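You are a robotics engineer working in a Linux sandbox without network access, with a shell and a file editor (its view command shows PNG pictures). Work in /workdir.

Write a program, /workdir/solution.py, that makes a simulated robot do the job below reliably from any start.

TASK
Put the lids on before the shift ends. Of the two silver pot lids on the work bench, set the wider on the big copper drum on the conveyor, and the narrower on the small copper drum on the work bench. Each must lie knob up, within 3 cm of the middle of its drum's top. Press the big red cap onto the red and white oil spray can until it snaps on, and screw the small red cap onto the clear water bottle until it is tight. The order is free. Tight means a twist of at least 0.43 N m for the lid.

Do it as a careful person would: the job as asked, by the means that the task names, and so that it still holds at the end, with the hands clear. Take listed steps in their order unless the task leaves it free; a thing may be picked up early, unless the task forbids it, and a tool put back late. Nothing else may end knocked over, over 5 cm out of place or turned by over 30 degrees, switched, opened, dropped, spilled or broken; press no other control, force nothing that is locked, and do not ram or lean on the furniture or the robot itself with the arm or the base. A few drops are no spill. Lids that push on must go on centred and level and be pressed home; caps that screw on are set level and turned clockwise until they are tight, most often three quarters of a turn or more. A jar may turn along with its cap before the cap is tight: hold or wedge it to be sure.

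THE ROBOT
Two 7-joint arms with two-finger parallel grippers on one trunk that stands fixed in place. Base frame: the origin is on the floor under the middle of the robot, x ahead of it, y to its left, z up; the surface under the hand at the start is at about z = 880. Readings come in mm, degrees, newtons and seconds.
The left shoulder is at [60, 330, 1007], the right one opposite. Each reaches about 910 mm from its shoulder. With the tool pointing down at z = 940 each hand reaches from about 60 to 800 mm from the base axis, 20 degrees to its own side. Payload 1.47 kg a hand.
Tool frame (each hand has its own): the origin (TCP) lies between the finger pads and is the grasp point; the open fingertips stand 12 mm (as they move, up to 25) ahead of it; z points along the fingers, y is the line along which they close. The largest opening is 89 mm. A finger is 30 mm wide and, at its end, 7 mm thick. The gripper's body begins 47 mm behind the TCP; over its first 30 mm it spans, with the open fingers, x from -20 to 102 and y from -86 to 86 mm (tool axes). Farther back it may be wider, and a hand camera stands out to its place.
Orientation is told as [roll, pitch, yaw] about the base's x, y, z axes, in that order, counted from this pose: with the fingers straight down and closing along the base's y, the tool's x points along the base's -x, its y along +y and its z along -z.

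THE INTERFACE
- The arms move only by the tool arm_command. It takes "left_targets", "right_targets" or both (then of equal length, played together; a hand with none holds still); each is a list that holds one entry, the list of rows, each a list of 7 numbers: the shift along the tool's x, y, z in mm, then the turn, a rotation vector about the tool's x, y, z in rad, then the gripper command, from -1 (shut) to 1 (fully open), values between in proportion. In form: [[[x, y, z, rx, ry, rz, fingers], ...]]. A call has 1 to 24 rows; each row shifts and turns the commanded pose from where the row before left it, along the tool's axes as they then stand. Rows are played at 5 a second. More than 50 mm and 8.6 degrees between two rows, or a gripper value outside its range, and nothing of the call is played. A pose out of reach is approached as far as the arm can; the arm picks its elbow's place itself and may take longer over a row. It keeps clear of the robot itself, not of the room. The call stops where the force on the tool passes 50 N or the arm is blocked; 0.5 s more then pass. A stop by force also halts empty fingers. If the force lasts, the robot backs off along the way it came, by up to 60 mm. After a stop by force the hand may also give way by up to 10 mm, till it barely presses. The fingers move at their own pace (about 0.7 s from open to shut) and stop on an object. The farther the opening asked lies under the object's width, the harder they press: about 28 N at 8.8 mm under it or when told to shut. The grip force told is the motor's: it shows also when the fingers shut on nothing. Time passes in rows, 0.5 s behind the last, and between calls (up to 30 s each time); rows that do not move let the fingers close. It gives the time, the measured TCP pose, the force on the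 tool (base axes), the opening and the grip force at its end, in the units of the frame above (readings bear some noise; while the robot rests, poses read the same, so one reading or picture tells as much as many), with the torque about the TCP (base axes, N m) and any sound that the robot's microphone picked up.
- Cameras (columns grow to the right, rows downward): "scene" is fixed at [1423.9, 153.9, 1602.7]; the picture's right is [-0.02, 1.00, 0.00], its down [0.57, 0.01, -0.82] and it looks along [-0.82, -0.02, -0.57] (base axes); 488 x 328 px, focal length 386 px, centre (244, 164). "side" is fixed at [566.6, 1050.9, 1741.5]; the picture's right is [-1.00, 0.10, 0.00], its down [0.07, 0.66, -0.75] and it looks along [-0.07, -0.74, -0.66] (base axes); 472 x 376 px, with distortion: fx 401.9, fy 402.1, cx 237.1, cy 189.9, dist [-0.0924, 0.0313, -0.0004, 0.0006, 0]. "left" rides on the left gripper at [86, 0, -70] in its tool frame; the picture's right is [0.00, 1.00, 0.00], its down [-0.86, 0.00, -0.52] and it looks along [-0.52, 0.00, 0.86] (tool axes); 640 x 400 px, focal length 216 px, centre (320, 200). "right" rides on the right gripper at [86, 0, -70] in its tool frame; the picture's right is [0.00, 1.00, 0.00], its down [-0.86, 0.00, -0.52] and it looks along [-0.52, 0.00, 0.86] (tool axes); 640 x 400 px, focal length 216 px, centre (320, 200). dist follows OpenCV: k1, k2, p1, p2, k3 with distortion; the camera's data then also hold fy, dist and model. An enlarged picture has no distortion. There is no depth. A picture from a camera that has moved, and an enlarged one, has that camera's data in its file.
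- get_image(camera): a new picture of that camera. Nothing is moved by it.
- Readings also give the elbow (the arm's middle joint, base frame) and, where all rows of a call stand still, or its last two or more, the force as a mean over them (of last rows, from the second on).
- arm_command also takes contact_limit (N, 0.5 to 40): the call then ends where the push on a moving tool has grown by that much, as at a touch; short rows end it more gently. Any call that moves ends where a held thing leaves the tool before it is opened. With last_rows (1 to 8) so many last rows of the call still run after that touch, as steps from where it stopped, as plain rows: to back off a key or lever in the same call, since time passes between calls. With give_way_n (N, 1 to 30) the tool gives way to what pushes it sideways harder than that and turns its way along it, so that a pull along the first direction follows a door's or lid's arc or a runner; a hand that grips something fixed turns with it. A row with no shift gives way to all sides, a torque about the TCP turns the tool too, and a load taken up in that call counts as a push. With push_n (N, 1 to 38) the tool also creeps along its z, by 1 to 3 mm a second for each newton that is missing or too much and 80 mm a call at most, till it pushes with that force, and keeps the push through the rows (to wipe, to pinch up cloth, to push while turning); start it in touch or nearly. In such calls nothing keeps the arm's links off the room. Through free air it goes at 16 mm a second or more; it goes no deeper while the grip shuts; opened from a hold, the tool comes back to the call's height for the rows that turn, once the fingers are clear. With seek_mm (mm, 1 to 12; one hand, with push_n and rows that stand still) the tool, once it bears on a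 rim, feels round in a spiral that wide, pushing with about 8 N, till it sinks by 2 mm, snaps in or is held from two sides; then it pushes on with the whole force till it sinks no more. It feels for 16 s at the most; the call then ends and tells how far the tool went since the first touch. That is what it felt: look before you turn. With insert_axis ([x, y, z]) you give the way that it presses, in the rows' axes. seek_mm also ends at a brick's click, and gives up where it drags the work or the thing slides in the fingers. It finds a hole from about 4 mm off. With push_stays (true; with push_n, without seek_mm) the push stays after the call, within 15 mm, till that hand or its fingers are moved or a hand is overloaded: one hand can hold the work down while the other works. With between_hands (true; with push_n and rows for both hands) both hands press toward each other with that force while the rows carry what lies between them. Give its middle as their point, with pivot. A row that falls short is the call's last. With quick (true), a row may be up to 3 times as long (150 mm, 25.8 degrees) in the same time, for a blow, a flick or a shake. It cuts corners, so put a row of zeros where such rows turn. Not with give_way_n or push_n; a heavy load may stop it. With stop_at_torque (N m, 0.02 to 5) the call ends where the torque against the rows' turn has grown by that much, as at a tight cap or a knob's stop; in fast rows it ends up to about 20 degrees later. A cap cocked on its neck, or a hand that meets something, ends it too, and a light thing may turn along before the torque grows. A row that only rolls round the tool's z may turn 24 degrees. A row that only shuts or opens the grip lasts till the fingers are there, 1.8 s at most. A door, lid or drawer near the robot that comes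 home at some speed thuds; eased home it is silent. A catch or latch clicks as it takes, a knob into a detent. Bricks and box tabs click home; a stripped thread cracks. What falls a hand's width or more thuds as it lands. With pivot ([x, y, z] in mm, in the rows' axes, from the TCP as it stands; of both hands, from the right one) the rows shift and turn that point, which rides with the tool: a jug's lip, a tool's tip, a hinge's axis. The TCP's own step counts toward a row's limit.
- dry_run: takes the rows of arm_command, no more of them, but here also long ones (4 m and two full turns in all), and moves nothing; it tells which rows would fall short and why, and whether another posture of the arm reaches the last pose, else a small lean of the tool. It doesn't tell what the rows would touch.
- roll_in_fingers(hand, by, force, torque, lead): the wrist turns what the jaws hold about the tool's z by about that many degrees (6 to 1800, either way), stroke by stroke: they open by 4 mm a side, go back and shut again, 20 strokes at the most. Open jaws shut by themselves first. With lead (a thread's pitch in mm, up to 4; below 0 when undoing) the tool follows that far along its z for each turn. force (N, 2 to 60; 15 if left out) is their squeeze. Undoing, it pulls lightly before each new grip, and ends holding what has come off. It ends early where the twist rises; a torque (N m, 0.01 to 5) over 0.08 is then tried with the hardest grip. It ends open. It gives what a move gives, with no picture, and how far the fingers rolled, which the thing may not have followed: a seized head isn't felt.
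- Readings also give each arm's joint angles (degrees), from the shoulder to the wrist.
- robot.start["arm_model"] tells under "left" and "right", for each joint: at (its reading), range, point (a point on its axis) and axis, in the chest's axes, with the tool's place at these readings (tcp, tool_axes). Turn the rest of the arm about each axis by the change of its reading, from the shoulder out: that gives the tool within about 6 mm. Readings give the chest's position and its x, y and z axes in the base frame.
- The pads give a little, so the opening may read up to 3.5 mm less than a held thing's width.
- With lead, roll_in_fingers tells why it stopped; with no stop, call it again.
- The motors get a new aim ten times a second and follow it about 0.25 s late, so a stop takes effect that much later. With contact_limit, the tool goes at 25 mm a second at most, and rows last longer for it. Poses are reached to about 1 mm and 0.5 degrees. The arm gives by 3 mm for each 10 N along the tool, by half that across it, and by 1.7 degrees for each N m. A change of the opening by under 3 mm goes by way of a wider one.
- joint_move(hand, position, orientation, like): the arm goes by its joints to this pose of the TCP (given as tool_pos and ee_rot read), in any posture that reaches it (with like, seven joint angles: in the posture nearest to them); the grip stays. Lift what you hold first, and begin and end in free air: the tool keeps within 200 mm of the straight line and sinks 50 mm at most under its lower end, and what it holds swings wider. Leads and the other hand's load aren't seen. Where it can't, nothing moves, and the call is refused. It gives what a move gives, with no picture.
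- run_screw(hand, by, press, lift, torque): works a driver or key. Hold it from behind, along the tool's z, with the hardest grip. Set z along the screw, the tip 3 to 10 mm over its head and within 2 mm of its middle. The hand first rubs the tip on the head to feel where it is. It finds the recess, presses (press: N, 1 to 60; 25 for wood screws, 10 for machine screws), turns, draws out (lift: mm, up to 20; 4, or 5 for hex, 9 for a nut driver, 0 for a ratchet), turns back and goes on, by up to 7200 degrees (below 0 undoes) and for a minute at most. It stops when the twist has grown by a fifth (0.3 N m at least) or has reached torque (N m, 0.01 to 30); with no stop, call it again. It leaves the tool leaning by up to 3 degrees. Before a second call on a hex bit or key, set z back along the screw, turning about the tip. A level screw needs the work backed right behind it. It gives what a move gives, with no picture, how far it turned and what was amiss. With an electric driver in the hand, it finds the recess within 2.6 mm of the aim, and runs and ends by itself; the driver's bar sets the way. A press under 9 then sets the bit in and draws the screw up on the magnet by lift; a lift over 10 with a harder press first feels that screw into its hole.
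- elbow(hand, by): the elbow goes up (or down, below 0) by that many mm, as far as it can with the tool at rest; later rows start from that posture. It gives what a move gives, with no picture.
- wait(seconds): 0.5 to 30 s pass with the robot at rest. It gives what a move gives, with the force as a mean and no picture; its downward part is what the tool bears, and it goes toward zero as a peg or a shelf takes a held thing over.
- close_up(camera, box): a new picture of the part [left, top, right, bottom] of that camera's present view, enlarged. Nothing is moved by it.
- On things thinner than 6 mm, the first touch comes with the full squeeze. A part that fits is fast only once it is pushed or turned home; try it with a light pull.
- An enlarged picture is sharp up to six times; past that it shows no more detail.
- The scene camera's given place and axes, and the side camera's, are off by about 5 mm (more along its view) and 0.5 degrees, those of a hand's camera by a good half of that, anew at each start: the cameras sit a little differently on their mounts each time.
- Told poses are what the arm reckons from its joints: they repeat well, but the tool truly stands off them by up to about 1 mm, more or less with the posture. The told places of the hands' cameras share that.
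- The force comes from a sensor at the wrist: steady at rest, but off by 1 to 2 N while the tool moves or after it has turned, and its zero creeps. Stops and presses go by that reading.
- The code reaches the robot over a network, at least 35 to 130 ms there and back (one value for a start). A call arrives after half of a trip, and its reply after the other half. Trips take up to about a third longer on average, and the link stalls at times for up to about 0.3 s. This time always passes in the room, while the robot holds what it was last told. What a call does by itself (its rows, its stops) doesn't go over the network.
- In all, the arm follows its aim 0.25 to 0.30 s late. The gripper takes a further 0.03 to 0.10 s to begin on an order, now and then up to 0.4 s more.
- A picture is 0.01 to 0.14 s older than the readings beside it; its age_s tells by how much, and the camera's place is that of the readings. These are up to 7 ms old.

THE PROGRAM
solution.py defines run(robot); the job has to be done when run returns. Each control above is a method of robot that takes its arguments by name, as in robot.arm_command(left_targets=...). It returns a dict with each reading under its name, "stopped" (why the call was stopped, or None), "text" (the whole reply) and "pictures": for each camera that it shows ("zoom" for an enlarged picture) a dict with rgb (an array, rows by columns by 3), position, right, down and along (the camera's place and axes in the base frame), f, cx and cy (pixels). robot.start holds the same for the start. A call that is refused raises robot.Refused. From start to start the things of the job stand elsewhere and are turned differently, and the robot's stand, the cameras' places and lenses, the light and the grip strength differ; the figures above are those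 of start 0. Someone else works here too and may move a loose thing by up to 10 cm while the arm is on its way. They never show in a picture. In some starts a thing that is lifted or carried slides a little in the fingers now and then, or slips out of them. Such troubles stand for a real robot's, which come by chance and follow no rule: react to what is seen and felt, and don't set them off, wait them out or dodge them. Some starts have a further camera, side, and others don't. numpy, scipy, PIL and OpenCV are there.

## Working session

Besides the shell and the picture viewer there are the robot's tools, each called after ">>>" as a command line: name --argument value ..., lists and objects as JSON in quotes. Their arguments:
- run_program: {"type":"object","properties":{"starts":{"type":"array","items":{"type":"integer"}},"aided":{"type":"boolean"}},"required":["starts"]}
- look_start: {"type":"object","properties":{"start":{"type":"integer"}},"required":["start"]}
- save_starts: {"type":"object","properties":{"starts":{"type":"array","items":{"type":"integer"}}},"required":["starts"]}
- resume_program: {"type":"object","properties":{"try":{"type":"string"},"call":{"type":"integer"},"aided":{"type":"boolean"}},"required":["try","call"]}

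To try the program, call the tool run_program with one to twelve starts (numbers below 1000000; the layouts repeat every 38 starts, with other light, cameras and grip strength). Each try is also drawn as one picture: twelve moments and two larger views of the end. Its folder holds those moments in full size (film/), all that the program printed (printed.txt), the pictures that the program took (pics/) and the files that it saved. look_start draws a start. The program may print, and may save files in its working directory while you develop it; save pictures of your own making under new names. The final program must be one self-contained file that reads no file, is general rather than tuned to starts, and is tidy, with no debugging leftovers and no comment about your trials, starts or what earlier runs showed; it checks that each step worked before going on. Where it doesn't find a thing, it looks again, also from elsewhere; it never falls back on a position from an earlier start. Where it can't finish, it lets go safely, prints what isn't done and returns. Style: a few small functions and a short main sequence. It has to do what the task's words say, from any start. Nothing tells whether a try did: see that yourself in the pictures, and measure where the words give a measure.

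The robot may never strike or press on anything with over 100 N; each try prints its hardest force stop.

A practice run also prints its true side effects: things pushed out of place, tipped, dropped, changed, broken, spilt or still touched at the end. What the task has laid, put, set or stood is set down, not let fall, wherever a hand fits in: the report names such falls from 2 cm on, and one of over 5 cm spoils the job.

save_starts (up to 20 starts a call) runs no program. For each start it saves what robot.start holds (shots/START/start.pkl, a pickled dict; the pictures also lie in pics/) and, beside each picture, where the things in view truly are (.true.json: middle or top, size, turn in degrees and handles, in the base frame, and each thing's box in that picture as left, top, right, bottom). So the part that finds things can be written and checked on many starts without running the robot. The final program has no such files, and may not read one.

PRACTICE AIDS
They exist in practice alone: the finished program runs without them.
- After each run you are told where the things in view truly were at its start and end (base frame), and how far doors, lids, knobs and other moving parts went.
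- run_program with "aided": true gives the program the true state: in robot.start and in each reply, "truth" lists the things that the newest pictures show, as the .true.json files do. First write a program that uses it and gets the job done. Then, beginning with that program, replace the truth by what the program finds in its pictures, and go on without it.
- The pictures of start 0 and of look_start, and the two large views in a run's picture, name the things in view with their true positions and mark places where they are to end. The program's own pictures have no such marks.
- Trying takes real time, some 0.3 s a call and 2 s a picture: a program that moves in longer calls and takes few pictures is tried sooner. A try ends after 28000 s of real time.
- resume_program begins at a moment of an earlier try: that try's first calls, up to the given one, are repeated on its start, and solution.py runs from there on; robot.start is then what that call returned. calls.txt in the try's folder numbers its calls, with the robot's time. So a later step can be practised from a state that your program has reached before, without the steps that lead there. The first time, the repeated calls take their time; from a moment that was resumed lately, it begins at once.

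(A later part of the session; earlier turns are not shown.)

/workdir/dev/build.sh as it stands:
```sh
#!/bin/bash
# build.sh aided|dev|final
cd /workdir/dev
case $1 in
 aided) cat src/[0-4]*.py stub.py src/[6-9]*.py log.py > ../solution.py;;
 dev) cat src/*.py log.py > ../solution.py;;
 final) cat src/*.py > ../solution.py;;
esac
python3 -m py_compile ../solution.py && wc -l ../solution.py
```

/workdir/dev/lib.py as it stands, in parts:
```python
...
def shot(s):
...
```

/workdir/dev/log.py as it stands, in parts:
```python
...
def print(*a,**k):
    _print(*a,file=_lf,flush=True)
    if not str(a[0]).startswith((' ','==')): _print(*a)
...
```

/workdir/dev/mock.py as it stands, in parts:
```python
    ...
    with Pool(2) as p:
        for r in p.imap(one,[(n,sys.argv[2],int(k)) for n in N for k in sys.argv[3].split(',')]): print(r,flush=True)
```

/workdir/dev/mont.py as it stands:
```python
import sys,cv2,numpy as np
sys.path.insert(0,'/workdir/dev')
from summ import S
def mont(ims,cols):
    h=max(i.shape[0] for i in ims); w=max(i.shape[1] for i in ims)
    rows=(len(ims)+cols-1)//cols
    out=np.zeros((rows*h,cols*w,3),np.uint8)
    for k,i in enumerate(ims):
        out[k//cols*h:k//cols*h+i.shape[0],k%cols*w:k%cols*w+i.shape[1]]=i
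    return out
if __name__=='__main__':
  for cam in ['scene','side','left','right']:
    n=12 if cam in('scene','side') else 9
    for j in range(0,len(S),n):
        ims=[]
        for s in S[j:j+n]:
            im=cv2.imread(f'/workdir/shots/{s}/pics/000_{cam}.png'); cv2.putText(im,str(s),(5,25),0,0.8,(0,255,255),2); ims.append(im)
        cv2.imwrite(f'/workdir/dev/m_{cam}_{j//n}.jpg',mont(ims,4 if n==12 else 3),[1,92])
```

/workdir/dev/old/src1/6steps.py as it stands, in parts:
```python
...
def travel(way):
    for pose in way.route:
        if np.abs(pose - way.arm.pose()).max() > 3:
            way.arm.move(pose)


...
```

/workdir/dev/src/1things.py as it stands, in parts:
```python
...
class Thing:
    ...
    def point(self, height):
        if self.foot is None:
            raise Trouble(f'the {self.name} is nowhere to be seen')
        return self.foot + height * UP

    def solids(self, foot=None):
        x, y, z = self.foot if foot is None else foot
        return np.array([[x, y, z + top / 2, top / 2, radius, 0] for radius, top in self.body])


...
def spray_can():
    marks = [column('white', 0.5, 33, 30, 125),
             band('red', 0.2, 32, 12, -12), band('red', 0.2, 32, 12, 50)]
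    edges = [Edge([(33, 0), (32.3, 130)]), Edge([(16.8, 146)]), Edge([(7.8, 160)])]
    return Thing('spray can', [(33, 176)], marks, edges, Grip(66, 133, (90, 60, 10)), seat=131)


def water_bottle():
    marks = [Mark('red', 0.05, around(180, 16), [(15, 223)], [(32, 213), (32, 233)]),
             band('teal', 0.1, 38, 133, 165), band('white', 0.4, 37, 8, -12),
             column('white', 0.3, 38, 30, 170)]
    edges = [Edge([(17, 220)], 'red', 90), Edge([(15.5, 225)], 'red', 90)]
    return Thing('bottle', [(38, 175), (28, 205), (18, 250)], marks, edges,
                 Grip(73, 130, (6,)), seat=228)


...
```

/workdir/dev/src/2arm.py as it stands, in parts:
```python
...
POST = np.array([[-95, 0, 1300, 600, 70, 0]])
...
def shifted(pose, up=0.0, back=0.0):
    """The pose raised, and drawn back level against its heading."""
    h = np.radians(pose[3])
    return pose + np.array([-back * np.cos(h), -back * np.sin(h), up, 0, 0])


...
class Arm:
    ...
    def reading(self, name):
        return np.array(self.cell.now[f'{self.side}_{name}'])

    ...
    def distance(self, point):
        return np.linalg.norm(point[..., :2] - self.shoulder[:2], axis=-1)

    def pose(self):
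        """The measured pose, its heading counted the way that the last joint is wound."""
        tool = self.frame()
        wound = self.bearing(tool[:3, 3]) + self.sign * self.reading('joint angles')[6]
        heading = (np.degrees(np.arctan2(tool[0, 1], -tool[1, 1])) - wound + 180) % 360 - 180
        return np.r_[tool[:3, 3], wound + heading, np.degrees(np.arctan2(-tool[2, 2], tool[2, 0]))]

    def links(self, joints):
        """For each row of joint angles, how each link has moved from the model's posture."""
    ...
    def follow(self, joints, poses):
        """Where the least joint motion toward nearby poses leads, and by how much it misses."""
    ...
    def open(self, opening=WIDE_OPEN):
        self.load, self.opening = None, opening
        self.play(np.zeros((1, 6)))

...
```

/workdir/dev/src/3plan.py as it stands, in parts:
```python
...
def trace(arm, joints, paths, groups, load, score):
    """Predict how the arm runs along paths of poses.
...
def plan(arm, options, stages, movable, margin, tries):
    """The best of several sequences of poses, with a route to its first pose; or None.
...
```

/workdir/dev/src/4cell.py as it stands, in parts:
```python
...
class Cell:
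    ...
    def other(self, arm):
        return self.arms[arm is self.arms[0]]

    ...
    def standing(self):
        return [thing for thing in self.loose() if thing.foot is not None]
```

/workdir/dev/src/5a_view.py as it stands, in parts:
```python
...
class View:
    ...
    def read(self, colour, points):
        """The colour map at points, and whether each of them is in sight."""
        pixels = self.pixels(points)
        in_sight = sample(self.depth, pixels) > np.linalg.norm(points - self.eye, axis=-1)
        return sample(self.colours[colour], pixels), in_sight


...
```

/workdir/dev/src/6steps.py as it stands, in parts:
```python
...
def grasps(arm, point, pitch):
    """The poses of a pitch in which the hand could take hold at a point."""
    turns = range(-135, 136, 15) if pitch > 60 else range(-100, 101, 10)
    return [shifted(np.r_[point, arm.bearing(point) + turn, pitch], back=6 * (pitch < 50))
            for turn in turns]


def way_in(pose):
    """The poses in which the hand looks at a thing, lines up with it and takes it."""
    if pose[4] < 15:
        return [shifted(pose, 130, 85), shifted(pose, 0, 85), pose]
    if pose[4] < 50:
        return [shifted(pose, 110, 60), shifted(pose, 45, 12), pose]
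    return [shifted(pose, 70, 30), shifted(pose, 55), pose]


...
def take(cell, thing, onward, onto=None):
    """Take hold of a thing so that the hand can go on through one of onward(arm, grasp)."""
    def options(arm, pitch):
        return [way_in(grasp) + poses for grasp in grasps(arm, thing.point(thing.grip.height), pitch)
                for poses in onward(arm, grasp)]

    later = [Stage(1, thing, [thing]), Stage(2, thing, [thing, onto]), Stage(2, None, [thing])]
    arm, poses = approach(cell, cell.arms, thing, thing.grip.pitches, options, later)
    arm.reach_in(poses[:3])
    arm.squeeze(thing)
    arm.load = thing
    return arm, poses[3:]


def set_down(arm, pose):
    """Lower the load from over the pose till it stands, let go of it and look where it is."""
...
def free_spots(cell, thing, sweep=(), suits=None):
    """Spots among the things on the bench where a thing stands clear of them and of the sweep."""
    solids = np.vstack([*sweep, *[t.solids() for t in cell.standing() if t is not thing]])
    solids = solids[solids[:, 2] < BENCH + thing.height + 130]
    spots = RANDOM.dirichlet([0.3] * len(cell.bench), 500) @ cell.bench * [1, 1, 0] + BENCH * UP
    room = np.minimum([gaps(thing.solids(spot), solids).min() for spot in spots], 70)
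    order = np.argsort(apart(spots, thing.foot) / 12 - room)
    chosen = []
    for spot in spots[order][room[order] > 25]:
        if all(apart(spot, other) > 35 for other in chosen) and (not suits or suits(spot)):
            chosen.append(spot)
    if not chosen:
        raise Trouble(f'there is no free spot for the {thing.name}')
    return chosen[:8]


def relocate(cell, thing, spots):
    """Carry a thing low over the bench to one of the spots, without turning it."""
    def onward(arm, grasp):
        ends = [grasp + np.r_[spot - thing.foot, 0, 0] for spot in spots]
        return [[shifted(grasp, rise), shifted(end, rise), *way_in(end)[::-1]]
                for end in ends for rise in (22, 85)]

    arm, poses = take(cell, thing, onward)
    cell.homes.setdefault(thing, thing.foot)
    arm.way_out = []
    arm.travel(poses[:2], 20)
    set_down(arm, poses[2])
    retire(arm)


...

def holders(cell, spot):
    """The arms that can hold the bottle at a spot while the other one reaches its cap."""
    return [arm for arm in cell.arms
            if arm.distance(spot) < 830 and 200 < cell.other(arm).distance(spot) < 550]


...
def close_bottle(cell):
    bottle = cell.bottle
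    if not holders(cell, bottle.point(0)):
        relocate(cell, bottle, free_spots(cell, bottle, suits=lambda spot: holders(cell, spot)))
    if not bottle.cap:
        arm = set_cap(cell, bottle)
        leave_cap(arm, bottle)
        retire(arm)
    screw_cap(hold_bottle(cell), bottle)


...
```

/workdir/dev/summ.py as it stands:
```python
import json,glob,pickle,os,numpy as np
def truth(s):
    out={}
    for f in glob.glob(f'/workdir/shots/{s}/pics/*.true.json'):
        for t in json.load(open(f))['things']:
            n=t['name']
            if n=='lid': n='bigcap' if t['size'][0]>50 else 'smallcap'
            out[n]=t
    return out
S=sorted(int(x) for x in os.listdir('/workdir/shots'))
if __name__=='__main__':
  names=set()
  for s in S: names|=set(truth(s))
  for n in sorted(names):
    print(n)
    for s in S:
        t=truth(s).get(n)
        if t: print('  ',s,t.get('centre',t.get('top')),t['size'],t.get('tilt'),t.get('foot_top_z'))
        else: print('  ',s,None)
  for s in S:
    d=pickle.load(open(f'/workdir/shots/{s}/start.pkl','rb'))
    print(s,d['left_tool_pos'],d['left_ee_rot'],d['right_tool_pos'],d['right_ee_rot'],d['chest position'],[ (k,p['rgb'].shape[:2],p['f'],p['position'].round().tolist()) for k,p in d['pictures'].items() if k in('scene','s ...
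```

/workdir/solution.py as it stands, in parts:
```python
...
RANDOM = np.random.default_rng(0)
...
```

```bash
cd /workdir/dev && python3 - <<'E'
p='src/1things.py'; s=open(p).read()
s=s.replace("""        return np.array([[x, y, z + top / 2, top / 2, radius, 0] for radius, top in self.body])
""","""        body = self.body + ([(self.cap.radius, self.seat + self.cap.height)] if self.cap else [])
        return np.array([[x, y, z + top / 2, top / 2, radius, 0] for radius, top in body])
""")
s=s.replace("[(33, 176)]","[(33, 138), (18, 162)]").replace("(18, 250)]","(17, 243)]")
open(p,'w').write(s)
p='src/6steps.py'; s=open(p).read()
s=s.replace("[shifted(pose, 70, 30), shifted(pose, 55), pose]","[shifted(pose, 75), shifted(pose, 50), pose]")
s=s.replace("Stage(2, thing, [thing, onto])","Stage(3, thing, [thing, onto])")
s=s.replace("""        return [[shifted(grasp, rise), shifted(end, rise), *way_in(end)[::-1]]
                for end in ends for rise in (22, 85)]
""","""        return [[shifted(pose, rise) for pose in (grasp, (grasp + end) / 2 + detour, end)]
                + way_in(end)[::-1] for end in ends for rise in (22, 85)
                for detour in RANDOM.normal(0, [70, 70, 0, 0, 0], (8 // len(ends), 5))]
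""")
s=s.replace("""    arm.travel(poses[:2], 20)
    set_down(arm, poses[2])""","""    arm.travel(poses[:3], 20)
    set_down(arm, poses[3])""")
s=s.replace("""    solids = np.vstack([*sweep, *[t.solids() for t in cell.standing() if t is not thing]])
""","""    places = [(other, other.foot) for other in cell.standing()] + list(cell.homes.items())
    solids = np.vstack([*sweep, *[other.solids(at) for other, at in places if other is not thing]])
""")
open(p,'w').write(s)
E
cat > t22.py <<'E'
from lib import *
c,T=shot(0); a=c.arms[0]
for b in c.arms:
    q=np.array([[0,-13,-13,76,-3,117,81.]])
    for _ in range(4): q,m=b.follow(q,b.ready[None])
    F=b.links(q)[0,6]@b.tool; c.now[b.side+'_joint angles']=q[0]; c.now[b.side+'_tool_pos']=F[:3,3]; c.now[b.side+'_ee_rot']=Rotation.from_matrix(F[:3,:3]*[-1,1,-1]).as_euler('xyz',degrees=True)
for d in (110,130,150,170,200,540,550,555,560,565):
    p=a.shoulder+d*np.array([.7071,-.7071,0]); p[2]=1132
    o=[[shifted(pose, 50) + [0, 0, 0, turn, 0], shifted(pose, 50), pose] for pose in grasps(a,p,90)[4:-4] for turn in (-180,180)]
    w=plan(a,o,[Stage(2,None,[])],(),12,200)
    if w:
        P,_,_=trace(a,a.reading('joint angles')[None],np.vstack([a.pose(),w.route,w.work])[None],[POST],None,np.zeros(1))
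    print(d,w and (round(w.score),P[0,-1].round()))
print(a.limits)
E
OMP_NUM_THREADS=1 python3 t22.py
```

```text
110 (75, array([ 84., -70.,  -9., 133., -10., 117., -14.]))
130 (74, array([ 81., -66., -10., 132., -10., 114., -17.]))
150 (74, array([ 77., -63., -11., 131., -10., 111., -21.]))
170 (74, array([ 76., -59., -12., 130., -11., 108., -23.]))
200 (74, array([ 73., -53., -13., 129., -10., 104., -27.]))
540 (70, array([ 10.,  21.,  48.,  70., -15.,  96., -51.]))
550 (70, array([ 11.,  24.,  50.,  66., -18.,  98., -64.]))
555 (70, array([ 12.,  26.,  50.,  64., -20.,  98., -64.]))
560 (61, array([51., 21., -8., 63.,  3., 97., 73.]))
565 None
[[-175. -116. -175.   -3. -175.  -95. -175.]
 [ 175.  118.  175.  181.  175.  178.  175.]]
```

```bash
cd /workdir/dev && python3 - <<'E'
p='src/6steps.py'; s=open(p).read()
s=s.replace("def holders(cell, spot):","def holders(cell, spot, spare=0):")
s=s.replace("if arm.distance(spot) < 830 and 200 < cell.other(arm).distance(spot) < 550]","if arm.distance(spot) < 905 - 3 * spare and cell.other(arm).distance(spot) < 555 - spare]")
s=s.replace("""    if not holders(cell, bottle.point(0)):
        relocate(cell, bottle, free_spots(cell, bottle, suits=lambda spot: holders(cell, spot)))""","""    if not holders(cell, bottle.point(0), 2):
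        relocate(cell, bottle, free_spots(cell, bottle, suits=partial(holders, cell, spare=30)))""")
open(p,'w').write(s)
p='mock.py'; s=open(p).read()
s=s.replace("        for r in p.imap(one,[(n,sys.argv[2],int(k)) for n in N for k in sys.argv[3].split(',')]): print(r,flush=True)","""        for r in p.imap(one,[(n,sys.argv[2],int(k)) for n in N for k in sys.argv[3].split(',')]):
            if 'BAD' in r or not r.rstrip().endswith(']') or len(sys.argv)>4: print(r,flush=True)""")
open(p,'w').write(s)
E
time timeout 570 python3 mock.py all - 0
```

```text
6/0 ok  338s cpu24 p128 [1, 4, 0, 2]  >can >can >can 
7/0 ok  301s cpu18 p120 [9, 3, 0, 0]  >tle >tle 
8/0 BAD 606s cpu29 p260 [16, 3, 0, 0]  REACH left [ 853.  -93. 1099.  -28.   22.] {'the small cap does not slip onto the bottle.': 5, 'the wide lid lies off the middle of the big drum.': 1, 'Not done: screw the small cap onto the bottle.': 1}
11/0 ok  309s cpu17 p124 [17, 2, 2, 0]  >tle >tle 
12/0 ok  306s cpu17 p120 [12, 7, 0, 1]  >can >can 
14/0 ok  321s cpu19 p120 [5, 10, 0, 0]  >tle >tle 
17/0 ok  297s cpu19 p120 [3, 7, 0, 0] (8, 'left narrow lid t12') >tle >tle 
18/0 ok  358s cpu28 p148 [10, 8, 1, 1]  >can >can >tle >tle >can 
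22/0 ok  285s cpu15 p106 [10, 7, 0, 0]   {'there is no free spot for the bottle.': 1}
24/0 ok  291s cpu18 p120 [9, 2, 2, 0]  >tle >tle 
real	4m3.217s
user	6m48.009s
sys	1m8.366s
```

```bash
cd /workdir/dev && ./build.sh dev
```

```text
1065 ../solution.py
```

>>> run_program --starts '[76,77,78,79]' --aided true

```text
start 76: the program ran to its end; ended at 332 s after 242 calls; force stops 0; side effects: none; picture: runs/016_start76/film.png
truly, at the start (base frame, mm): metal lid middle [587.0, 201.0, 911.0], turned -81.0 degrees; second copper drum top top [895.0, 4.0, 1024.0], turned -127.0 degrees; small pot lid middle [247.0, 512.0, 911.0], turned 134.0 degrees; drum small top top [560.0, 450.0, 1000.0], turned -130.0 degrees; penetrating oil can middle [421.0, 53.0, 961.0], turned -5.0 degrees; rinse water bottle middle [410.0, -113.0, 1001.0], turned 39.0 degrees; lid middle [330.0, 80.0, 903.0], turned -90.0 degrees; lid middle [550.0, -30.0, 891.0], turned -90.0 degrees
truly, at the end (base frame, mm): metal lid middle [883.0, 11.0, 1055.0], turned -108.0 degrees; second copper drum top top [895.0, 4.0, 1024.0], turned -127.0 degrees; small pot lid middle [556.0, 453.0, 1031.0], turned 118.0 degrees; drum small top top [560.0, 450.0, 1000.0], turned -130.0 degrees; penetrating oil can middle [418.0, 54.0, 961.0], turned -5.0 degrees; rinse water bottle middle [410.0, -115.0, 1001.0], turned 36.0 degrees; lid middle [410.0, -115.0, 1116.0], turned 15.0 degrees; small copper drum middle [560.0, 450.0, 940.0], turned -90.0 degrees; lid middle [418.0, 54.0, 1033.0], turned -130.0 degrees
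real 426

start 77: the program ran to its end; ended at 364 s after 294 calls; force stops 0; side effects: none; picture: runs/016_start77/film.png
truly, at the start (base frame, mm): metal lid middle [633.0, 80.0, 911.0], turned -90.0 degrees; second copper drum top top [922.0, 166.0, 1024.0], turned -168.0 degrees; small pot lid middle [310.0, 305.0, 911.0], turned 88.0 degrees; drum small top top [565.0, 301.0, 1000.0], turned -126.0 degrees; penetrating oil can middle [396.0, 117.0, 961.0], turned 119.0 degrees; rinse water bottle middle [415.0, -224.0, 1001.0], turned -36.0 degrees; small copper drum middle [565.0, 301.0, 940.0], turned -86.0 degrees; lid middle [380.0, -20.0, 903.0], turned -90.0 degrees
truly, at the end (base frame, mm): metal lid middle [920.0, 168.0, 1055.0], turned -157.0 degrees; second copper drum top top [922.0, 166.0, 1024.0], turned -168.0 degrees; small pot lid middle [566.0, 304.0, 1031.0], turned 59.0 degrees; drum small top top [565.0, 301.0, 1000.0], turned -126.0 degrees; penetrating oil can middle [397.0, 114.0, 961.0], turned 120.0 degrees; rinse water bottle middle [416.0, -222.0, 1001.0], turned -35.0 degrees; lid middle [416.0, -222.0, 1116.0], turned 2.0 degrees; small copper drum middle [565.0, 301.0, 940.0], turned -86.0 degrees; lid middle [397.0, 114.0, 1033.0], turned -51.0 degrees
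real 492

start 78: the program ran to its end; ended at 344 s after 257 calls; force stops 0; side effects: none; picture: runs/016_start78/film.png
truly, at the start (base frame, mm): metal lid middle [604.0, -40.0, 911.0], turned 169.0 degrees; second copper drum top top [930.0, -160.0, 1024.0], turned 69.0 degrees; small pot lid middle [330.0, 288.0, 911.0], turned -68.0 degrees; drum small top top [568.0, 248.0, 1000.0], turned 45.0 degrees; penetrating oil can middle [339.0, -17.0, 961.0], turned -175.0 degrees; rinse water bottle middle [413.0, -323.0, 1001.0], turned -127.0 degrees; small copper drum middle [568.0, 248.0, 940.0], turned 85.0 degrees; lid middle [380.0, -120.0, 903.0], turned -90.0 degrees; lid middle [600.0, -230.0, 891.0], turned -90.0 degrees
truly, at the end (base frame, mm): metal lid middle [925.0, -160.0, 1055.0], turned 85.0 degrees; second copper drum top top [930.0, -160.0, 1024.0], turned 69.0 degrees; small pot lid middle [571.0, 247.0, 1031.0], turned -96.0 degrees; drum small top top [568.0, 248.0, 1000.0], turned 45.0 degrees; penetrating oil can middle [339.0, -20.0, 961.0], turned -174.0 degrees; rinse water bottle middle [412.0, -325.0, 1001.0], turned -126.0 degrees; lid middle [412.0, -325.0, 1116.0], turned -14.0 degrees; small copper drum middle [568.0, 248.0, 940.0], turned 85.0 degrees; bolt middle [488.0, 550.0, 889.0], turned -90.0 degrees; sanding block middle [570.0, 470.0, 895.0], turned -10.0 degrees
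Looking again, as the small cap is not in the fingers.
real 436

start 79: the program ran to its end; ended at 407 s after 310 calls; force stops 0; side effects: none; picture: runs/016_start79/film.png
truly, at the start (base frame, mm): metal lid middle [630.0, -36.0, 911.0], turned -90.0 degrees; second copper drum top top [939.0, -163.0, 1024.0], turned 38.0 degrees; small pot lid middle [354.0, 271.0, 911.0], turned -163.0 degrees; drum small top top [610.0, 200.0, 1000.0], turned -130.0 degrees; penetrating oil can middle [268.0, 43.0, 961.0], turned 153.0 degrees; rinse water bottle middle [409.0, -355.0, 1001.0], turned -101.0 degrees; lid middle [380.0, -170.0, 903.0], turned -90.0 degrees; small copper drum middle [610.0, 200.0, 940.0], turned -90.0 degrees
truly, at the end (base frame, mm): metal lid middle [930.0, -171.0, 1055.0], turned -177.0 degrees; second copper drum top top [939.0, -163.0, 1024.0], turned 38.0 degrees; small pot lid middle [606.0, 196.0, 1031.0], turned -150.0 degrees; drum small top top [610.0, 200.0, 1000.0], turned -130.0 degrees; penetrating oil can middle [267.0, 43.0, 961.0], turned 153.0 degrees; rinse water bottle middle [408.0, -359.0, 1001.0], turned -104.0 degrees; lid middle [408.0, -359.0, 1116.0], turned -17.0 degrees; bolt middle [488.0, 500.0, 889.0], turned -90.0 degrees; sanding block middle [570.0, 420.0, 895.0], turned -10.0 degrees; bolt middle [488.0, 590.0, 889.0], turned -83.0 degrees
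Looking again, as the small cap is not in the fingers.
real 541
```

```bash
cd /workdir/runs && grep -v -e ' plan ' 016_start78/log.txt | sed -e 's/  */ /g' -e 's/q\[.*\] *\([0-9]* \)/\1/' | cut -c1-190 | sed -n '20,150p'
```

```text
 #22 [46] arm r [ 378.8 -289.7 1194.9 -84.6 80.9] F[ 0.4 -0.8 -2.2] Mz0.0 gap 88.8  
 #23 [48] arm r [ 340.9 -150.6 1091.4 -72.5 89.6] F[ 0.2 -1.6 -2.5] Mz0.01 gap 88.8  
 #24 [49] arm r [ 384.3 -121.5 989.4 -72.5 90. ] F[ 0.1 -1.5 -2.1] Mz0.01 gap 88.8  
 survey @8 big drum:6 small drum:5 wide lid:1 narrow lid:1 bottle:3 spray can:5 big cap:5 small cap:3
 fit @9 right measure big cap score 0.60 raw err [-1.6 -2.3 6.7] tilt 0
 measure big cap [ 383.1 -122. 880. ] err [ 3.1 -2. 0. ]
 #30 [50] arm r [ 383.9 -121.5 964.9 -72. 90.1] F[ 0.4 -1.5 -2.2] Mz0.01 gap 88.8  
 #31 [53] arm r [ 382.4 -122.4 913.8 -72.5 90.1] F[ 0. -0.2 0.2] Mz0.0 gap 88.8 4 
 #32 [55] arm r [ 382.4 -122.4 913.9 -72.5 90.1] F[-0. -0.1 0. ] Mz0.0 gap 65.5  
 fit @11 right held big cap score 0.48 raw err [-2.7 -1.4 5.1] tilt 1
 in hand [-5.4 -0.7 39. ]
 #36 [57] arm r [ 383.5 -121.4 964.4 -72.5 90.1] F[ 0.1 0.1 -0.2] Mz0.0 gap 65.5  
 #37 [58] arm r [ 382.7 -122.2 988.3 -72. 90. ] F[ 0. 0.1 -0.3] Mz0.0 gap 65.5  
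 #38 [60] arm r [ 382.9 -122.3 1127.8 -72. 90. ] F[ 0.1 -0.2 -0.5] Mz-0.01 gap 65.5  
 #39 [62] arm r [ 364.9 -25.5 1135.8 -68.2 89.8] F[-0.1 -0.1 -0.4] Mz-0.01 gap 65.5  
 #40 [63] arm r [ 305. 20.5 1127.2 -57.8 90.2] F[ 0. -0.2 -0.3] Mz-0.01 gap 65.5  
 #41 [64] arm r [ 310.9 31.5 1105.3 -57.3 89.9] F[-0.2 -0.1 -0.4] Mz-0.01 gap 65.5  
 survey @15 big drum:6 small drum:5 wide lid:1 narrow lid:1 bottle:3 spray can:5 small cap:3
 fit @16 right measure spray can score 0.51 raw err [-1.1 -2. 8.4] tilt 0
 measure spray can [341. -16.3 880. ] err [2. 0.7 0. ]
 fit @18 right held big cap score 0.48 raw err [-2.2 -1.2 4.9] tilt 1
 in hand [-5.3 -0.3 38.9]
 #50 [68] arm r [ 343.6 -21.4 1105.6 -57.3 89.9] F[ 0. 0. -0.4] Mz0.0 gap 65.5  
 #51 [70] arm r [ 342.8 -19.8 1065.1 -57.3 89.9] F[ 0. 0. -0.2] Mz0.0 gap 65.5 4 
 #52 [74] arm r [ 343.3 -20.2 1045.1 -57.8 90.2] F[-0.3 -0.2 0.7] Mz0.0 gap 65.5 3 stopped in row 13 (right hand): TOUCH as was asked; the commanded pose now lies on the row 
 #53 [76] arm r [ 343.6 -20.5 1043.8 -57.7 90.2] F[-0.8 0.1 -0.7] Mz0.0 gap 65.5 18 stopped in row 8 (right hand): TOUCH as was asked; the commanded pose now lies on the row' ['heard: snap']
 #54 [76] arm r [ 343.7 -20.4 1043.9 -57.7 89.9] F[ 0.1 0.5 -2.2] Mz0.0 gap 65.5  
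 #55 [78] arm r [ 343.9 -20.4 1045. -57.7 90.2] F[-0.1 0.1 -0.5] Mz-0.01 gap 88.8  
 #56 [79] arm r [ 340.5 -17. 1094.8 -57.7 89.9] F[ 0. 0.2 -0.2] Mz0.0 gap 88.8  
 #57 [80] arm r [ 309. 34.8 1105.8 -57.4 89.9] F[ 0. 0.2 -0.1] Mz-0.01 gap 88.8  
 fit @20 right measure big cap score 0.63 raw err [-0.6 -2. 5.5] tilt 0
 measure spray can [341.1 -19.2 880. ] err [2.1 0.8 0. ]
 #60 [82] arm r [ 277.8 -10.9 1159.4 -57.4 90.1] F[ 0.1 0.3 -0.3] Mz-0.01 gap 88.8  
 #61 [84] arm r [ 376.4 -190.8 1222.2 -77.3 85.6] F[0. 0.7 0.1] Mz-0.02 gap 88.8  
 #62 [86] arm r [ 380.1 -430. 1280.7 -95.1 89.9] F[0. 1. 0.6] Mz-0.01 gap 88.8  
 #63 [87] joi r [ 380. -429.9 1280.6 -95.1 89.8] F[-0.2 0.6 0.4] Mz-0.01 gap 88.8  
 survey @24 big drum:6 small drum:5 wide lid:1 narrow lid:1 bottle:3 spray can:2 small cap:3
== close_bottle 
 #67 [90] arm r [ 554.7 -362.5 1174.9 -88. 88. ] F[-0.3 0.7 0.7] Mz-0.01 gap 88.8  
 #68 [92] arm r [ 603.4 -230.8 1043.7 -49.8 90. ] F[-0.2 0.1 0.1] Mz-0.01 gap 88.8  
 #69 [94] arm r [ 603.3 -230.2 981.2 -49.4 90. ] F[-0.2 0.2 0.4] Mz-0.02 gap 88.8  
 survey @27 big drum:6 small drum:5 wide lid:1 narrow lid:1 bottle:3 spray can:2 small cap:3 UNSEEN bottle
 fit @28 right measure small cap score 0.63 raw err [ 0.5 -2.1 4.7] tilt 0
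 measure small cap [ 603.7 -231.1 880. ] err [ 3.7 -1.1 0. ]
 #75 [96] arm r [ 604.2 -230. 956.2 -49.4 90. ] F[-0.1 0.3 -0.4] Mz-0.02 gap 88.8  
 #76 [99] arm r [ 603.4 -232.2 904.8 -49.9 90. ] F[ 0. -0.1 0.3] Mz0.0 gap 88.8 4 
 #77 [101] arm r [ 602.9 -231.8 905.6 -49.9 89.9] F[0.2 0.2 1. ] Mz0.01 gap 34.4  
 fit @30 right held small cap score 0.46 raw err [-0.2 -1.6 3.7] tilt 0
 in hand [-3.5 -0.5 29.3]
 #81 [103] arm r [ 603.7 -230.6 954.6 -49.4 89.9] F[ 0.2 -0.1 0. ] Mz0.0 gap 34.4  
 #82 [104] arm r [ 604.1 -231. 981.4 -49.4 90. ] F[ 0. 0. -0.2] Mz0.0 gap 34.4  
 #83 [106] arm r [ 603.7 -231.4 979.5 -49.4 90.2] F[-0.2 -0.2 -0.7] Mz0.02 gap 0.0  stopped in row 1 (right hand): the held thing left the tool; the commanded pose is now the 
Looking again, as the small cap is not in the fingers.
 #84 [107] arm r [ 604.1 -231.1 981.4 -49.4 90.1] F[ 0. -0. 0.2] Mz0.0 gap 88.8  
 #85 [109] arm r [ 515.8 -246.7 1159.9 -49.4 90. ] F[ 0.1 -0.2 -0.3] Mz0.0 gap 88.8  
 #86 [111] arm r [ 459.8 -343.7 1228.6 -67.1 86.3] F[-0.1 0.4 0.2] Mz-0.01 gap 88.8  
 #87 [112] arm r [ 381.1 -429.5 1280. -94.9 90.2] F[0. 0.1 0.7] Mz0.0 gap 88.8  
 #88 [113] joi r [ 380.8 -429.5 1279.9 -94.8 90.2] F[0. 0.4 1. ] Mz0.0 gap 88.8  
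 #89 [117] arm l [ 369.8 275. 1280.2 12.2 90.1] F[-0.2 5.6 -4.4] Mz-0.03 gap 88.8  
 #90 [120] arm l [ 361.3 119.4 1280. -69.6 89.8] F[-0.4 4.4 -3.8] Mz-0.03 gap 88.8  
 #92 [123] arm l [ 367.6 291.8 1287.5 14.3 85.1] F[-0.2 5.9 -3.9] Mz-0.09 gap 88.8  
 #93 [126] arm l [ 380.4 429.1 1280.3 95. 89.8] F[-0.1 3.3 -2.6] Mz-0.01 gap 88.8  
 #94 [127] joi l [ 380.4 429.5 1280.1 94.9 89.7] F[-0.2 3.3 -2.7] Mz-0.01 gap 88.8  
 #95 [130] arm r [ 367.9 -255.2 1282.3 -4.6 86.9] F[ 0.1 -0.1 0. ] Mz0.01 gap 88.8  
 #96 [133] arm r [ 360.2 -119.3 1280.1 70.3 89.8] F[0. 0. 0.6] Mz0.0 gap 88.8  
 #98 [137] arm r [ 369.4 -275.4 1279.2 -12.6 90.1] F[ 0. -0.1 -0.2] Mz0.0 gap 88.8  
 #99 [140] arm r [ 379.6 -430.9 1281.4 -95.1 90.1] F[-0.4 0.3 1.4] Mz0.0 gap 88.8  
 #100 [140] joi r [ 379.8 -430.7 1281.1 -94.9 90. ] F[-0.2 0.3 0.9] Mz0.0 gap 88.8  
 around @36 big drum:5 small drum:4 wide lid:1 narrow lid:2 bottle:2 spray can:None small cap:13
== close_bottle 
 #104 [146] arm r [ 527.4 -322. 1178.4 -76.2 89.2] F[-0.2 -0.2 0.8] Mz0.01 gap 88.8  
 #105 [148] arm r [ 565.6 -224.5 1043.9 -78.2 90. ] F[-0.4 -0.1 1.3] Mz0.01 gap 88.8  
 #106 [149] arm r [ 596.4 -218.3 981. -78.1 90. ] F[-0.3 0.1 1.3] Mz0.0 gap 88.8  
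 survey @39 big drum:5 small drum:4 wide lid:1 narrow lid:2 bottle:2 spray can:None small cap:2 UNSEEN bottle
 fit @40 right measure small cap score 0.60 raw err [-0.4 -2.2 4.9] tilt 0
 measure small cap [ 596.7 -220.9 880. ] err [ 2.7 -1.9 0. ]
 #112 [151] arm r [ 595.9 -220.9 955.8 -78.7 90. ] F[-0.1 0. 1. ] Mz0.0 gap 88.8  
 #113 [154] arm r [ 596.6 -221.2 904.8 -78.2 89.8] F[-0.1 0.1 0. ] Mz0.0 gap 88.8 4 
 #114 [155] arm r [ 597.1 -221.1 905.6 -78.2 89.8] F[-0. 0.1 0.6] Mz0.0 gap 34.4  
 fit @42 right held small cap score 0.38 raw err [-1.5 -1.1 4.4] tilt 0
 in hand [-3.8 -0.8 30. ]
 #118 [158] arm r [ 596.5 -221.6 955.5 -78.2 90. ] F[-0.2 0.1 0. ] Mz0.0 gap 34.4  
 #119 [159] arm r [ 596.9 -220.3 980.8 -78.2 90.3] F[ 0. 0.1 -0.4] Mz0.0 gap 34.4  
 #120 [160] arm r [ 550.9 -229.2 1073.4 -78.2 90. ] F[ 0. 0. -0.4] Mz0.0 gap 34.4  
 #121 [162] arm r [ 489.7 -248.5 1133.5 -91. 90.3] F[ 0.1 0. -0.3] Mz-0.01 gap 34.4  
 #122 [163] arm r [ 430.1 -265.2 1193.9 -104.3 90.2] F[0.2 0.6 0. ] Mz0.0 gap 34.4  
 survey @46 big drum:5 small drum:4 wide lid:1 narrow lid:2 bottle:2 spray can:None
 fit @47 right measure bottle score 0.65 raw err [ 0. -2.1 4.6] tilt 0
 measure bottle [ 414.9 -324.2 880. ] err [ 1.9 -1.2 0. ]
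 fit @49 right held small cap score 0.57 raw err [-1.9 -1.4 3.6] tilt 1
 in hand [-3.9 -0.7 29.3]
 #131 [167] arm r [ 412.9 -328. 1194.8 -104.1 89.8] F[0. 0.5 0.6] Mz0.01 gap 34.4  
 #132 [169] arm r [ 413.2 -328. 1152.7 -104.1 90.2] F[0. 0.1 0.4] Mz0.0 gap 34.4 4 
 #133 [171] arm r [ 413.5 -327.5 1148.5 -103.6 90.2] F[-0.3 -0.2 0.5] Mz0.0 gap 34.4 3 stopped in row 5 (right hand): TOUCH as was asked; the commanded pose now lies on the row' 
 #134 [172] arm r [ 413. -327.3 1153. -104.1 90.2] F[ 0.2 -0.1 -0.3] Mz0.0 gap 34.4  
 fit @51 right held small cap score 0.57 raw err [-1.4 -1.5 3.5] tilt 0
 in hand [-3.5 -0.8 29.3]
 #138 [174] arm r [ 413.3 -326.4 1153.6 -103.5 89.7] F[ 0.1 0. -0.3] Mz-0.01 gap 34.4  
 #139 [177] arm r [ 413.6 -326.3 1133.3 -104.1 89.7] F[-0.6 0. 0.2] Mz0.0 gap 34.4 3 stopped in row 12 (right hand): TOUCH as was asked; the commanded pose now lies on the row 
 #140 [178] arm r [ 413.7 -326.3 1133.2 -104.1 89.7] F[-0.2 -0.1 0. ] Mz0.01 gap 88.8  
 #141 [179] arm r [ 414.5 -324.7 1183.8 -104.1 90.2] F[ 0. -0.1 -0.1] Mz0.0 gap 88.8  
 #142 [180] arm r [ 429.9 -265.7 1194. -104. 90.2] F[-0.3 -0.2 -0.1] Mz0.0 gap 88.8  
 fit @53 right measure small cap score 0.58 raw err [-3.5 -1.9 10.7] tilt 0
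 measure bottle [ 414.3 -323.1 880. ] err [2.3 0.9 0. ]
 #145 [182] arm r [ 405.2 -347.9 1237.3 -99.4 89.9] F[ 0. 0.1 -0.1] Mz0.01 gap 88.8  
 #146 [184] arm r [ 380. -430.6 1280.1 -94.9 90.1] F[ 0.1 -0.2 -0.5] Mz0.01 gap 88.8  
 #147 [184] joi r [ 379.8 -430.5 1280.1 -94.9 90. ] F[-0.1 -0.2 0. ] Mz0.0 gap 88.8  
== hold_bottle 
 #148 [188] arm l [ 373. 60.1 1230.5 28.9 39.4] F[-0.3 5. -1.1] Mz-0.5 gap 88.8  
 #149 [191] arm l [ 342.3 -258.7 1148. -41.8 6. ] F[-1.8 3.9 4.1] Mz-0.17 gap 88.8  
 #150 [192] arm l [ 345.7 -262.7 1139.5 -41.6 6. ] F[-1.9 3.7 4.1] Mz-0.15 gap 88.8  
 survey @57 big drum:5 small drum:4 wide lid:1 narrow lid:2 bottle:2 spray can:None
 fit @58 left measure small cap score 0.61 raw err [ 0.4 0.5 -0.7] tilt 0
 measure bottle [ 411.6 -324.3 880. ] err [-0.4 -0.3 0. ]
 #156 [194] arm l [ 343.8 -264. 1010.1 -41.6 6. ] F[-2.9 3.9 4.2] Mz-0.07 gap 88.8  
 #157 [198] arm l [ 407.4 -320.8 1009.8 -41.7 6. ] F[-0.2 0. 0.1] Mz0.01 gap 88.8 4 
 #158 [200] arm l [ 407.8 -320.4 1010.5 -41.6 5.8] F[0.1 0.2 1.3] Mz-0.04 gap 70.8  
== screw_cap right bottle
 #159 [202] arm r [ 395.7 -376.9 1231.4 -99.5 89.9] F[0. 0. 0.3] Mz0.01 gap 88.8  
 #160 [203] arm r [ 412.1 -324.2 1181.9 -104. 89.9] F[ 0.1 -0.2 0.2] Mz0.01 gap 88.8  
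 survey @62 big drum:5 small drum:4 wide lid:1 narrow lid:2 bottle:2 spray can:None
 fit @63 right measure small cap score 0.61 raw err [-1.8 -1.9 4.9] tilt 0
 measure bottle [ 414.6 -326.3 880. ] err [ 1.6 -1.3 0. ]
 #166 [207] arm r [ 412.9 -325.1 1182.2 -13.9 90. ] F[ 0.3 -0.6 -1.4] Mz0.0 gap 88.8  
 #167 [210] arm r [ 414.6 -326.4 1181.8 75.9 89.8] F[ 0.2 -0.4 -0.5] Mz0.01 gap 88.8  
 fit @65 right measure small cap score 0.58 raw err [0.5 1.5 3.4] tilt 0
 measure bottle [ 415. -323.3 880. ] err [2. 1.7 0. ]
 #170 [213] arm r [ 414.7 -325.3 1132.2 75.7 89.8] F[0. 0.1 0.1] Mz0.0 gap 88.8 4 
 #171 [214] arm r [ 414.7 -325.2 1132.4 75.7 89.8] F[-1. 0.4 0.3] Mz-0.02 gap 34.4  
 #172 [240] rol r [ 413.5 -324.9 1129.9 -11.6 89.5] F[ 0.3 -0.2 -0.6] Mz-0.01 gap 51.2  the twist at the wrist rose to the torque asked for ['fingers rolled: 265.0', 'strokes: 4']
 #173 [241] arm r [ 413.4 -324.8 1130. -11.6 89.5] F[ 0.1 -0.2 -0.5] Mz-0.01 gap 88.8  
```

View /workdir/runs/016_start78/film.png

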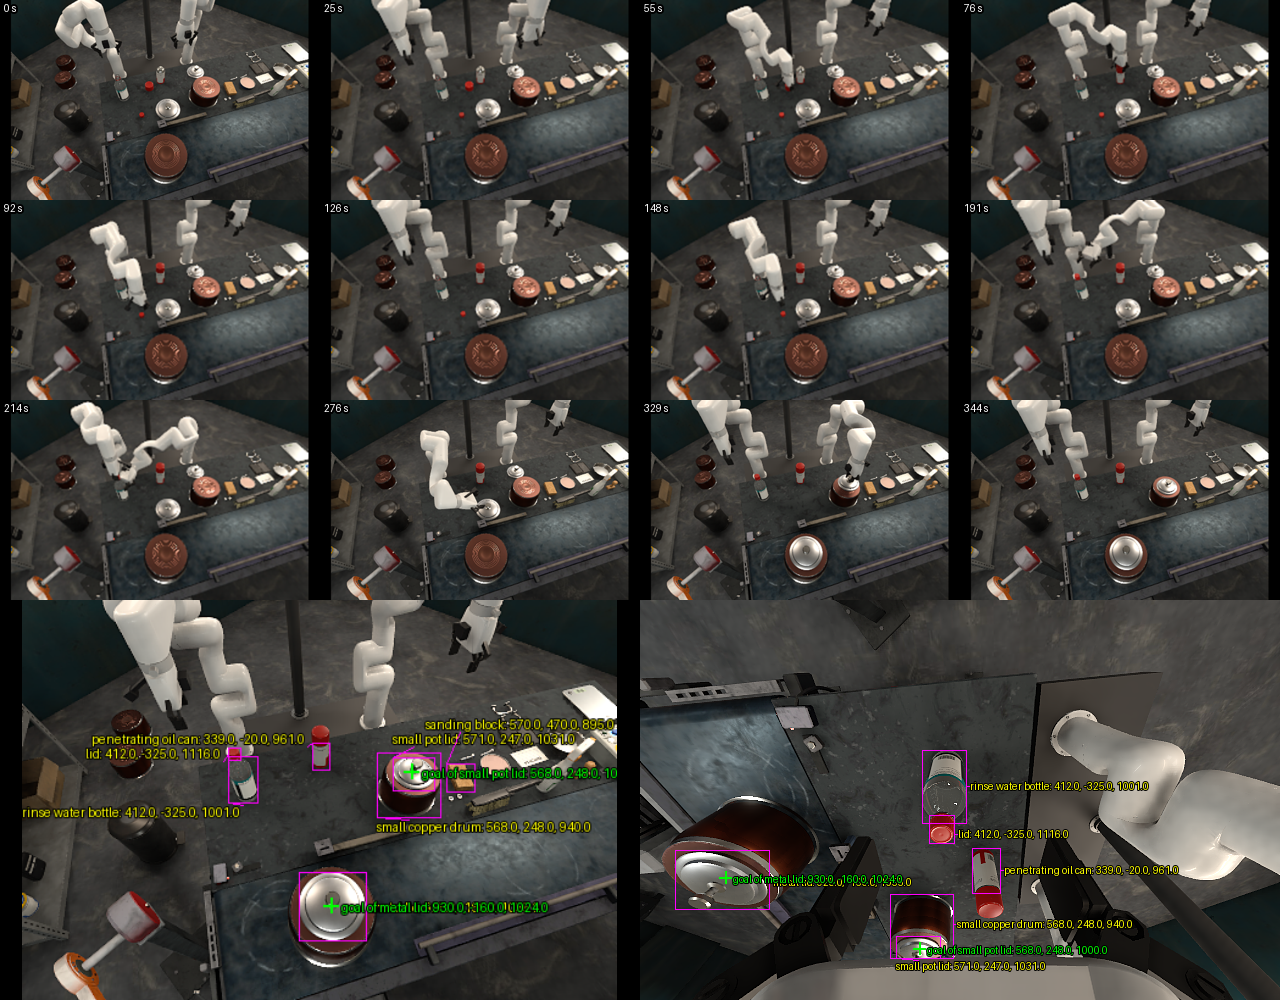

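```bash
cd /workdir/dev && cat > lg.sh <<'E'
#!/bin/bash
# lg.sh run pattern before after
grep -v -e '  plan ' /workdir/runs/$1/log.txt | sed -e 's/  */ /g' -e 's/q\[[^]]*\]//' -e 's/ as was asked; the commanded pose now lies on the row//' -e 's/stopped in row//' -e 's/ (.* hand)//' | cut -c1-200 | grep -E -B${3:-0} -A${4:-0} -e "$2"
E
chmod +x lg.sh; ./lg.sh 016_start79 'Looking' 7 1; for r in 76 77 78 79; do echo $r; ./lg.sh 016_start$r 'around|UNSEEN|MOVED|no side|rol '; ./lg.sh 016_start$r 'held small' | wc -l;  ./lg.sh 016_start$r 'held big' | wc -l; done
```

```text
 #82 [108] arm r [ 596.1 -281.7 905. -115.4 89.7] F[-0. 0. 0.3] Mz0.0 gap 33.6  
 fit @35 right held small cap score 0.41 raw err [0.8 3.1 1.1] tilt 0
 in hand [-2.1 3.3 26.1]
 #86 [110] arm r [ 595.8 -279.8 956.7 -114.9 90.1] F[-0.1 0.3 0. ] Mz-0.01 gap 33.6  
 #87 [112] arm r [ 596. -281.2 980.6 -115.5 90.2] F[-0.2 0.4 -0.2] Mz0.0 gap 33.6  
 #88 [114] arm r [ 549.4 -284.7 1074.3 -115.4 89.9] F[-0.3 0.2 0.5] Mz0.0 gap 33.6  
 #89 [115] arm r [ 487.2 -312.5 1132.5 -122.5 90.3] F[ 0.4 0.3 -0.2] Mz0.01 gap 0.0  ['heard: thud']
Looking again, as the small cap is not in the fingers.
 #90 [116] arm r [ 487.5 -312.6 1133.4 -122.5 90.2] F[-0.1 -0.1 0. ] Mz0.0 gap 88.4  
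76
 no side
--
 around @5 big drum:8 small drum:6 wide lid:2 narrow lid:4 bottle:0 spray can:4 big cap:3 small cap:3
--
 survey @15 big drum:8 small drum:6 wide lid:2 narrow lid:4 bottle:0 spray can:4 small cap:3 UNSEEN bottle
--
 #160 [232] rol r [ 410.2 -113.8 1129.7 77.4 90.2] F[ 0. 0. -0.1] Mz0.0 gap 51.7  the twist at the wrist rose to the torque asked for ['fingers rolled: 266.0', 'strokes: 4']
13
3
77
 no side
--
 around @5 big drum:4 small drum:2 wide lid:3 narrow lid:3 bottle:0 spray can:1 big cap:2 small cap:2
--
 #171 [222] rol r [ 416.7 -221.8 1129.1 3.7 90. ] F[0.5 0.1 0.3] Mz0.01 gap 51.2  the twist at the wrist rose to the torque asked for ['fingers rolled: 265.0', 'strokes: 4']
--
 survey @84 big drum:1 small drum:2 wide lid:30 narrow lid:3 bottle:1 spray can:2 MOVED wide lid [-25.2 -20. 0. ]
17
3
78
 no side
--
 around @5 big drum:6 small drum:5 wide lid:1 narrow lid:1 bottle:3 spray can:5 big cap:5 small cap:3
--
 survey @27 big drum:6 small drum:5 wide lid:1 narrow lid:1 bottle:3 spray can:2 small cap:3 UNSEEN bottle
--
 around @36 big drum:5 small drum:4 wide lid:1 narrow lid:2 bottle:2 spray can:None small cap:13
--
 survey @39 big drum:5 small drum:4 wide lid:1 narrow lid:2 bottle:2 spray can:None small cap:2 UNSEEN bottle
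--
 #172 [240] rol r [ 413.5 -324.9 1129.9 -11.6 89.5] F[ 0.3 -0.2 -0.6] Mz-0.01 gap 51.2  the twist at the wrist rose to the torque asked for ['fingers rolled: 265.0', 'strokes: 4']
--
 survey @72 big drum:5 small drum:4 wide lid:1 narrow lid:2 bottle:3 spray can:None UNSEEN bottle
7
3
79
 no side
--
 around @5 big drum:12 small drum:6 wide lid:6 narrow lid:2 bottle:7 spray can:5 big cap:5 small cap:6
--
 survey @8 big drum:12 small drum:6 wide lid:6 narrow lid:2 bottle:38 spray can:5 big cap:5 small cap:6 MOVED bottle [-18.8 -24.1 0. ]
--
 around @41 big drum:9 small drum:6 wide lid:1 narrow lid:2 bottle:7 spray can:4 small cap:3
--
 survey @44 big drum:9 small drum:6 wide lid:1 narrow lid:2 bottle:7 spray can:4 small cap:3 UNSEEN bottle
--
 survey @70 big drum:9 small drum:6 wide lid:1 narrow lid:27 bottle:3 spray can:4 MOVED narrow lid [-20.5 -13.2 0. ]
--
 survey @80 big drum:9 small drum:6 wide lid:29 narrow lid:27 bottle:2 spray can:32 UNSEEN bottle MOVED wide lid [-20. -20. 0.] MOVED spray can [-27.5 -15.5 0. ]
--
 survey @85 big drum:9 small drum:6 wide lid:29 narrow lid:27 bottle:1 spray can:32 UNSEEN bottle
--
 #211 [292] rol r [ 408.1 -358.5 1129. 10.3 90. ] F[-0.3 0.7 0.1] Mz0.0 gap 51.2  the twist at the wrist rose to the torque asked for ['fingers rolled: 263.0', 'strokes: 4']
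--
 survey @115 big drum:3 small drum:6 wide lid:3 narrow lid:27 bottle:39 spray can:32 MOVED bottle [-17.8 -31. 0. ]
--
 survey @125 big drum:3 small drum:6 wide lid:3 bottle:39 spray can:6 MOVED spray can [22.5 13.7 0. ]
15
3
```

```bash
cd /workdir/dev && for r in 76 77 79; do echo $r; ./lg.sh 016_start$r 'fit.*measure bottle' 0 40 | grep -E 'measure bottle|in hand|gap 3.* 3 |gap 88' | cut -c1-100 | sed '/gap 88/q'; done
```

```text
76
 fit @35 right measure bottle score 0.67 raw err [-5.1 0.5 4.6] tilt 0
 measure bottle [ 406.2 -114.7 880. ] err [-3.8 -1.7 0. ]
 in hand [-2.2 0.6 30.1]
 #96 [136] arm r [ 408.3 -113.9 1149.2 16.8 90.5] F[ 0.1 -0.3 0.4] Mz0.0 gap 34.4  3  5: TOUCH' 
 in hand [-2.4 0.4 30.1]
 #102 [141] arm r [ 407.6 -113.3 1149.3 16.8 89.8] F[ 0. -0.2 0.5] Mz0.01 gap 34.4  3  5: TOUCH' 
 in hand [-2.6 0.5 29.8]
 #108 [146] arm r [ 408.8 -113.5 1149.2 16.7 90.1] F[ 0. -0.1 0.5] Mz-0.01 gap 34.4  3  5: TOUCH' 
 in hand [-2.5 0.6 30. ]
 #114 [151] arm r [ 407.7 -112.4 1149.1 16.7 90.5] F[-0.3 -0.3 0.6] Mz0.0 gap 34.4  3  5: TOUCH' 
 in hand [-2.7 0.7 30.7]
 #120 [156] arm r [ 409.4 -114.7 1149.2 16.8 90.2] F[-0.4 -0.1 0.5] Mz-0.01 gap 34.4  3  5: TOUCH' 
 in hand [-2.6 0.4 30.2]
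 #126 [162] arm r [ 407.9 -114.1 1133.9 16.8 90.2] F[-0.6 0.1 0.1] Mz0.0 gap 34.4  3  12: TOUCH 
 #127 [164] arm r [ 408.1 -114.3 1133.8 16.8 90.2] F[-0.2 0. -0. ] Mz-0.01 gap 88.7  
77
 fit @35 right measure bottle score 0.63 raw err [ 0.3 -2.4 4.6] tilt 0
 measure bottle [ 417.4 -223. 880. ] err [2.4 1. 0. ]
 in hand [-3.2 -2.6 29.6]
 #97 [124] arm r [ 418.5 -226.9 1148.7 -43. 90.4] F[-0.3 0.1 0.3] Mz0.02 gap 34.1  3  7: TOUCH' 
 in hand [-2.6 -2.6 29.5]
 #103 [129] arm r [ 416.1 -226.2 1148.7 -43.5 89.9] F[ 0.3 -0.1 0.6] Mz0.0 gap 34.1  3  5: TOUCH' 
 in hand [-2.6 -2.5 29.2]
 #109 [134] arm r [ 419. -227.5 1148.8 -43.5 89.9] F[-0.3 -0.5 0.7] Mz0.01 gap 34.1  3  5: TOUCH' 
 in hand [-2.8 -2.7 29.3]
 #115 [138] arm r [ 417.9 -225.2 1148.8 -43.5 89.9] F[0.3 0.3 1. ] Mz0.0 gap 34.1  3  5: TOUCH' 
 in hand [-2.9 -2.8 29. ]
 #121 [143] arm r [ 416.9 -228.2 1148.9 -43.5 89.9] F[-0.1 -0.2 0.5] Mz0.0 gap 34.1  3  5: TOUCH' 
 in hand [-2.7 -2.8 29.2]
 #127 [148] arm r [ 416.1 -227.6 1148.9 -43. 89.9] F[ 0. -0.1 0.7] Mz-0.01 gap 34.1  3  5: TOUCH' 
 in hand [-2.3 -2.6 29. ]
 #133 [152] arm r [ 418.9 -226.4 1148.7 -43.5 90.4] F[ 0. -0.1 0.3] Mz0.01 gap 34.1  3  5: TOUCH' 
 in hand [-2.6 -2.7 29.1]
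79
 fit @52 right measure bottle score 0.61 raw err [0.5 2.7 5. ] tilt 0
 measure bottle [ 405.8 -356.2 880. ] err [-3.2 -1.2 0. ]
 in hand [-9.2 2.9 28.4]
 #139 [184] arm r [ 409.1 -356.7 1150.7 -110.2 72.2] F[-0.2 -0.2 0.3] Mz0.01 gap 34.4  3  6: TOUCH' 
 in hand [-8.9 3.1 28.6]
 #145 [189] arm r [ 409.8 -355.7 1150.9 -110.3 71.7] F[ 0.1 -0.1 0.3] Mz0.0 gap 34.4  3  5: TOUCH' 
 in hand [-8.9 3.1 28.3]
 #151 [194] arm r [ 408.3 -358.6 1150.8 -110.2 72.2] F[ 0.1 -0.4 0.7] Mz-0.01 gap 34.4  3  5: TOUCH'
 in hand [-9.3 2.7 28.5]
 #157 [199] arm r [ 410.1 -356.9 1150.8 -110.3 71.7] F[0.3 0.1 0.5] Mz-0.01 gap 34.4  3  5: TOUCH' 
 in hand [-9.1 3.1 28.4]
 #163 [204] arm r [ 407.3 -357.3 1150.5 -110.3 71.7] F[ 0.1 -0.2 0.5] Mz0.0 gap 34.4  3  5: TOUCH' 
 in hand [-9.3 2.9 28.4]
 #169 [210] arm r [ 407.7 -356. 1135.7 -110.3 72. ] F[0.1 0.8 0.1] Mz0.02 gap 34.4  3  12: TOUCH 
 #170 [211] arm r [ 407.8 -356. 1135.6 -110.2 72. ] F[0.1 0.2 0. ] Mz0.0 gap 88.8  
```

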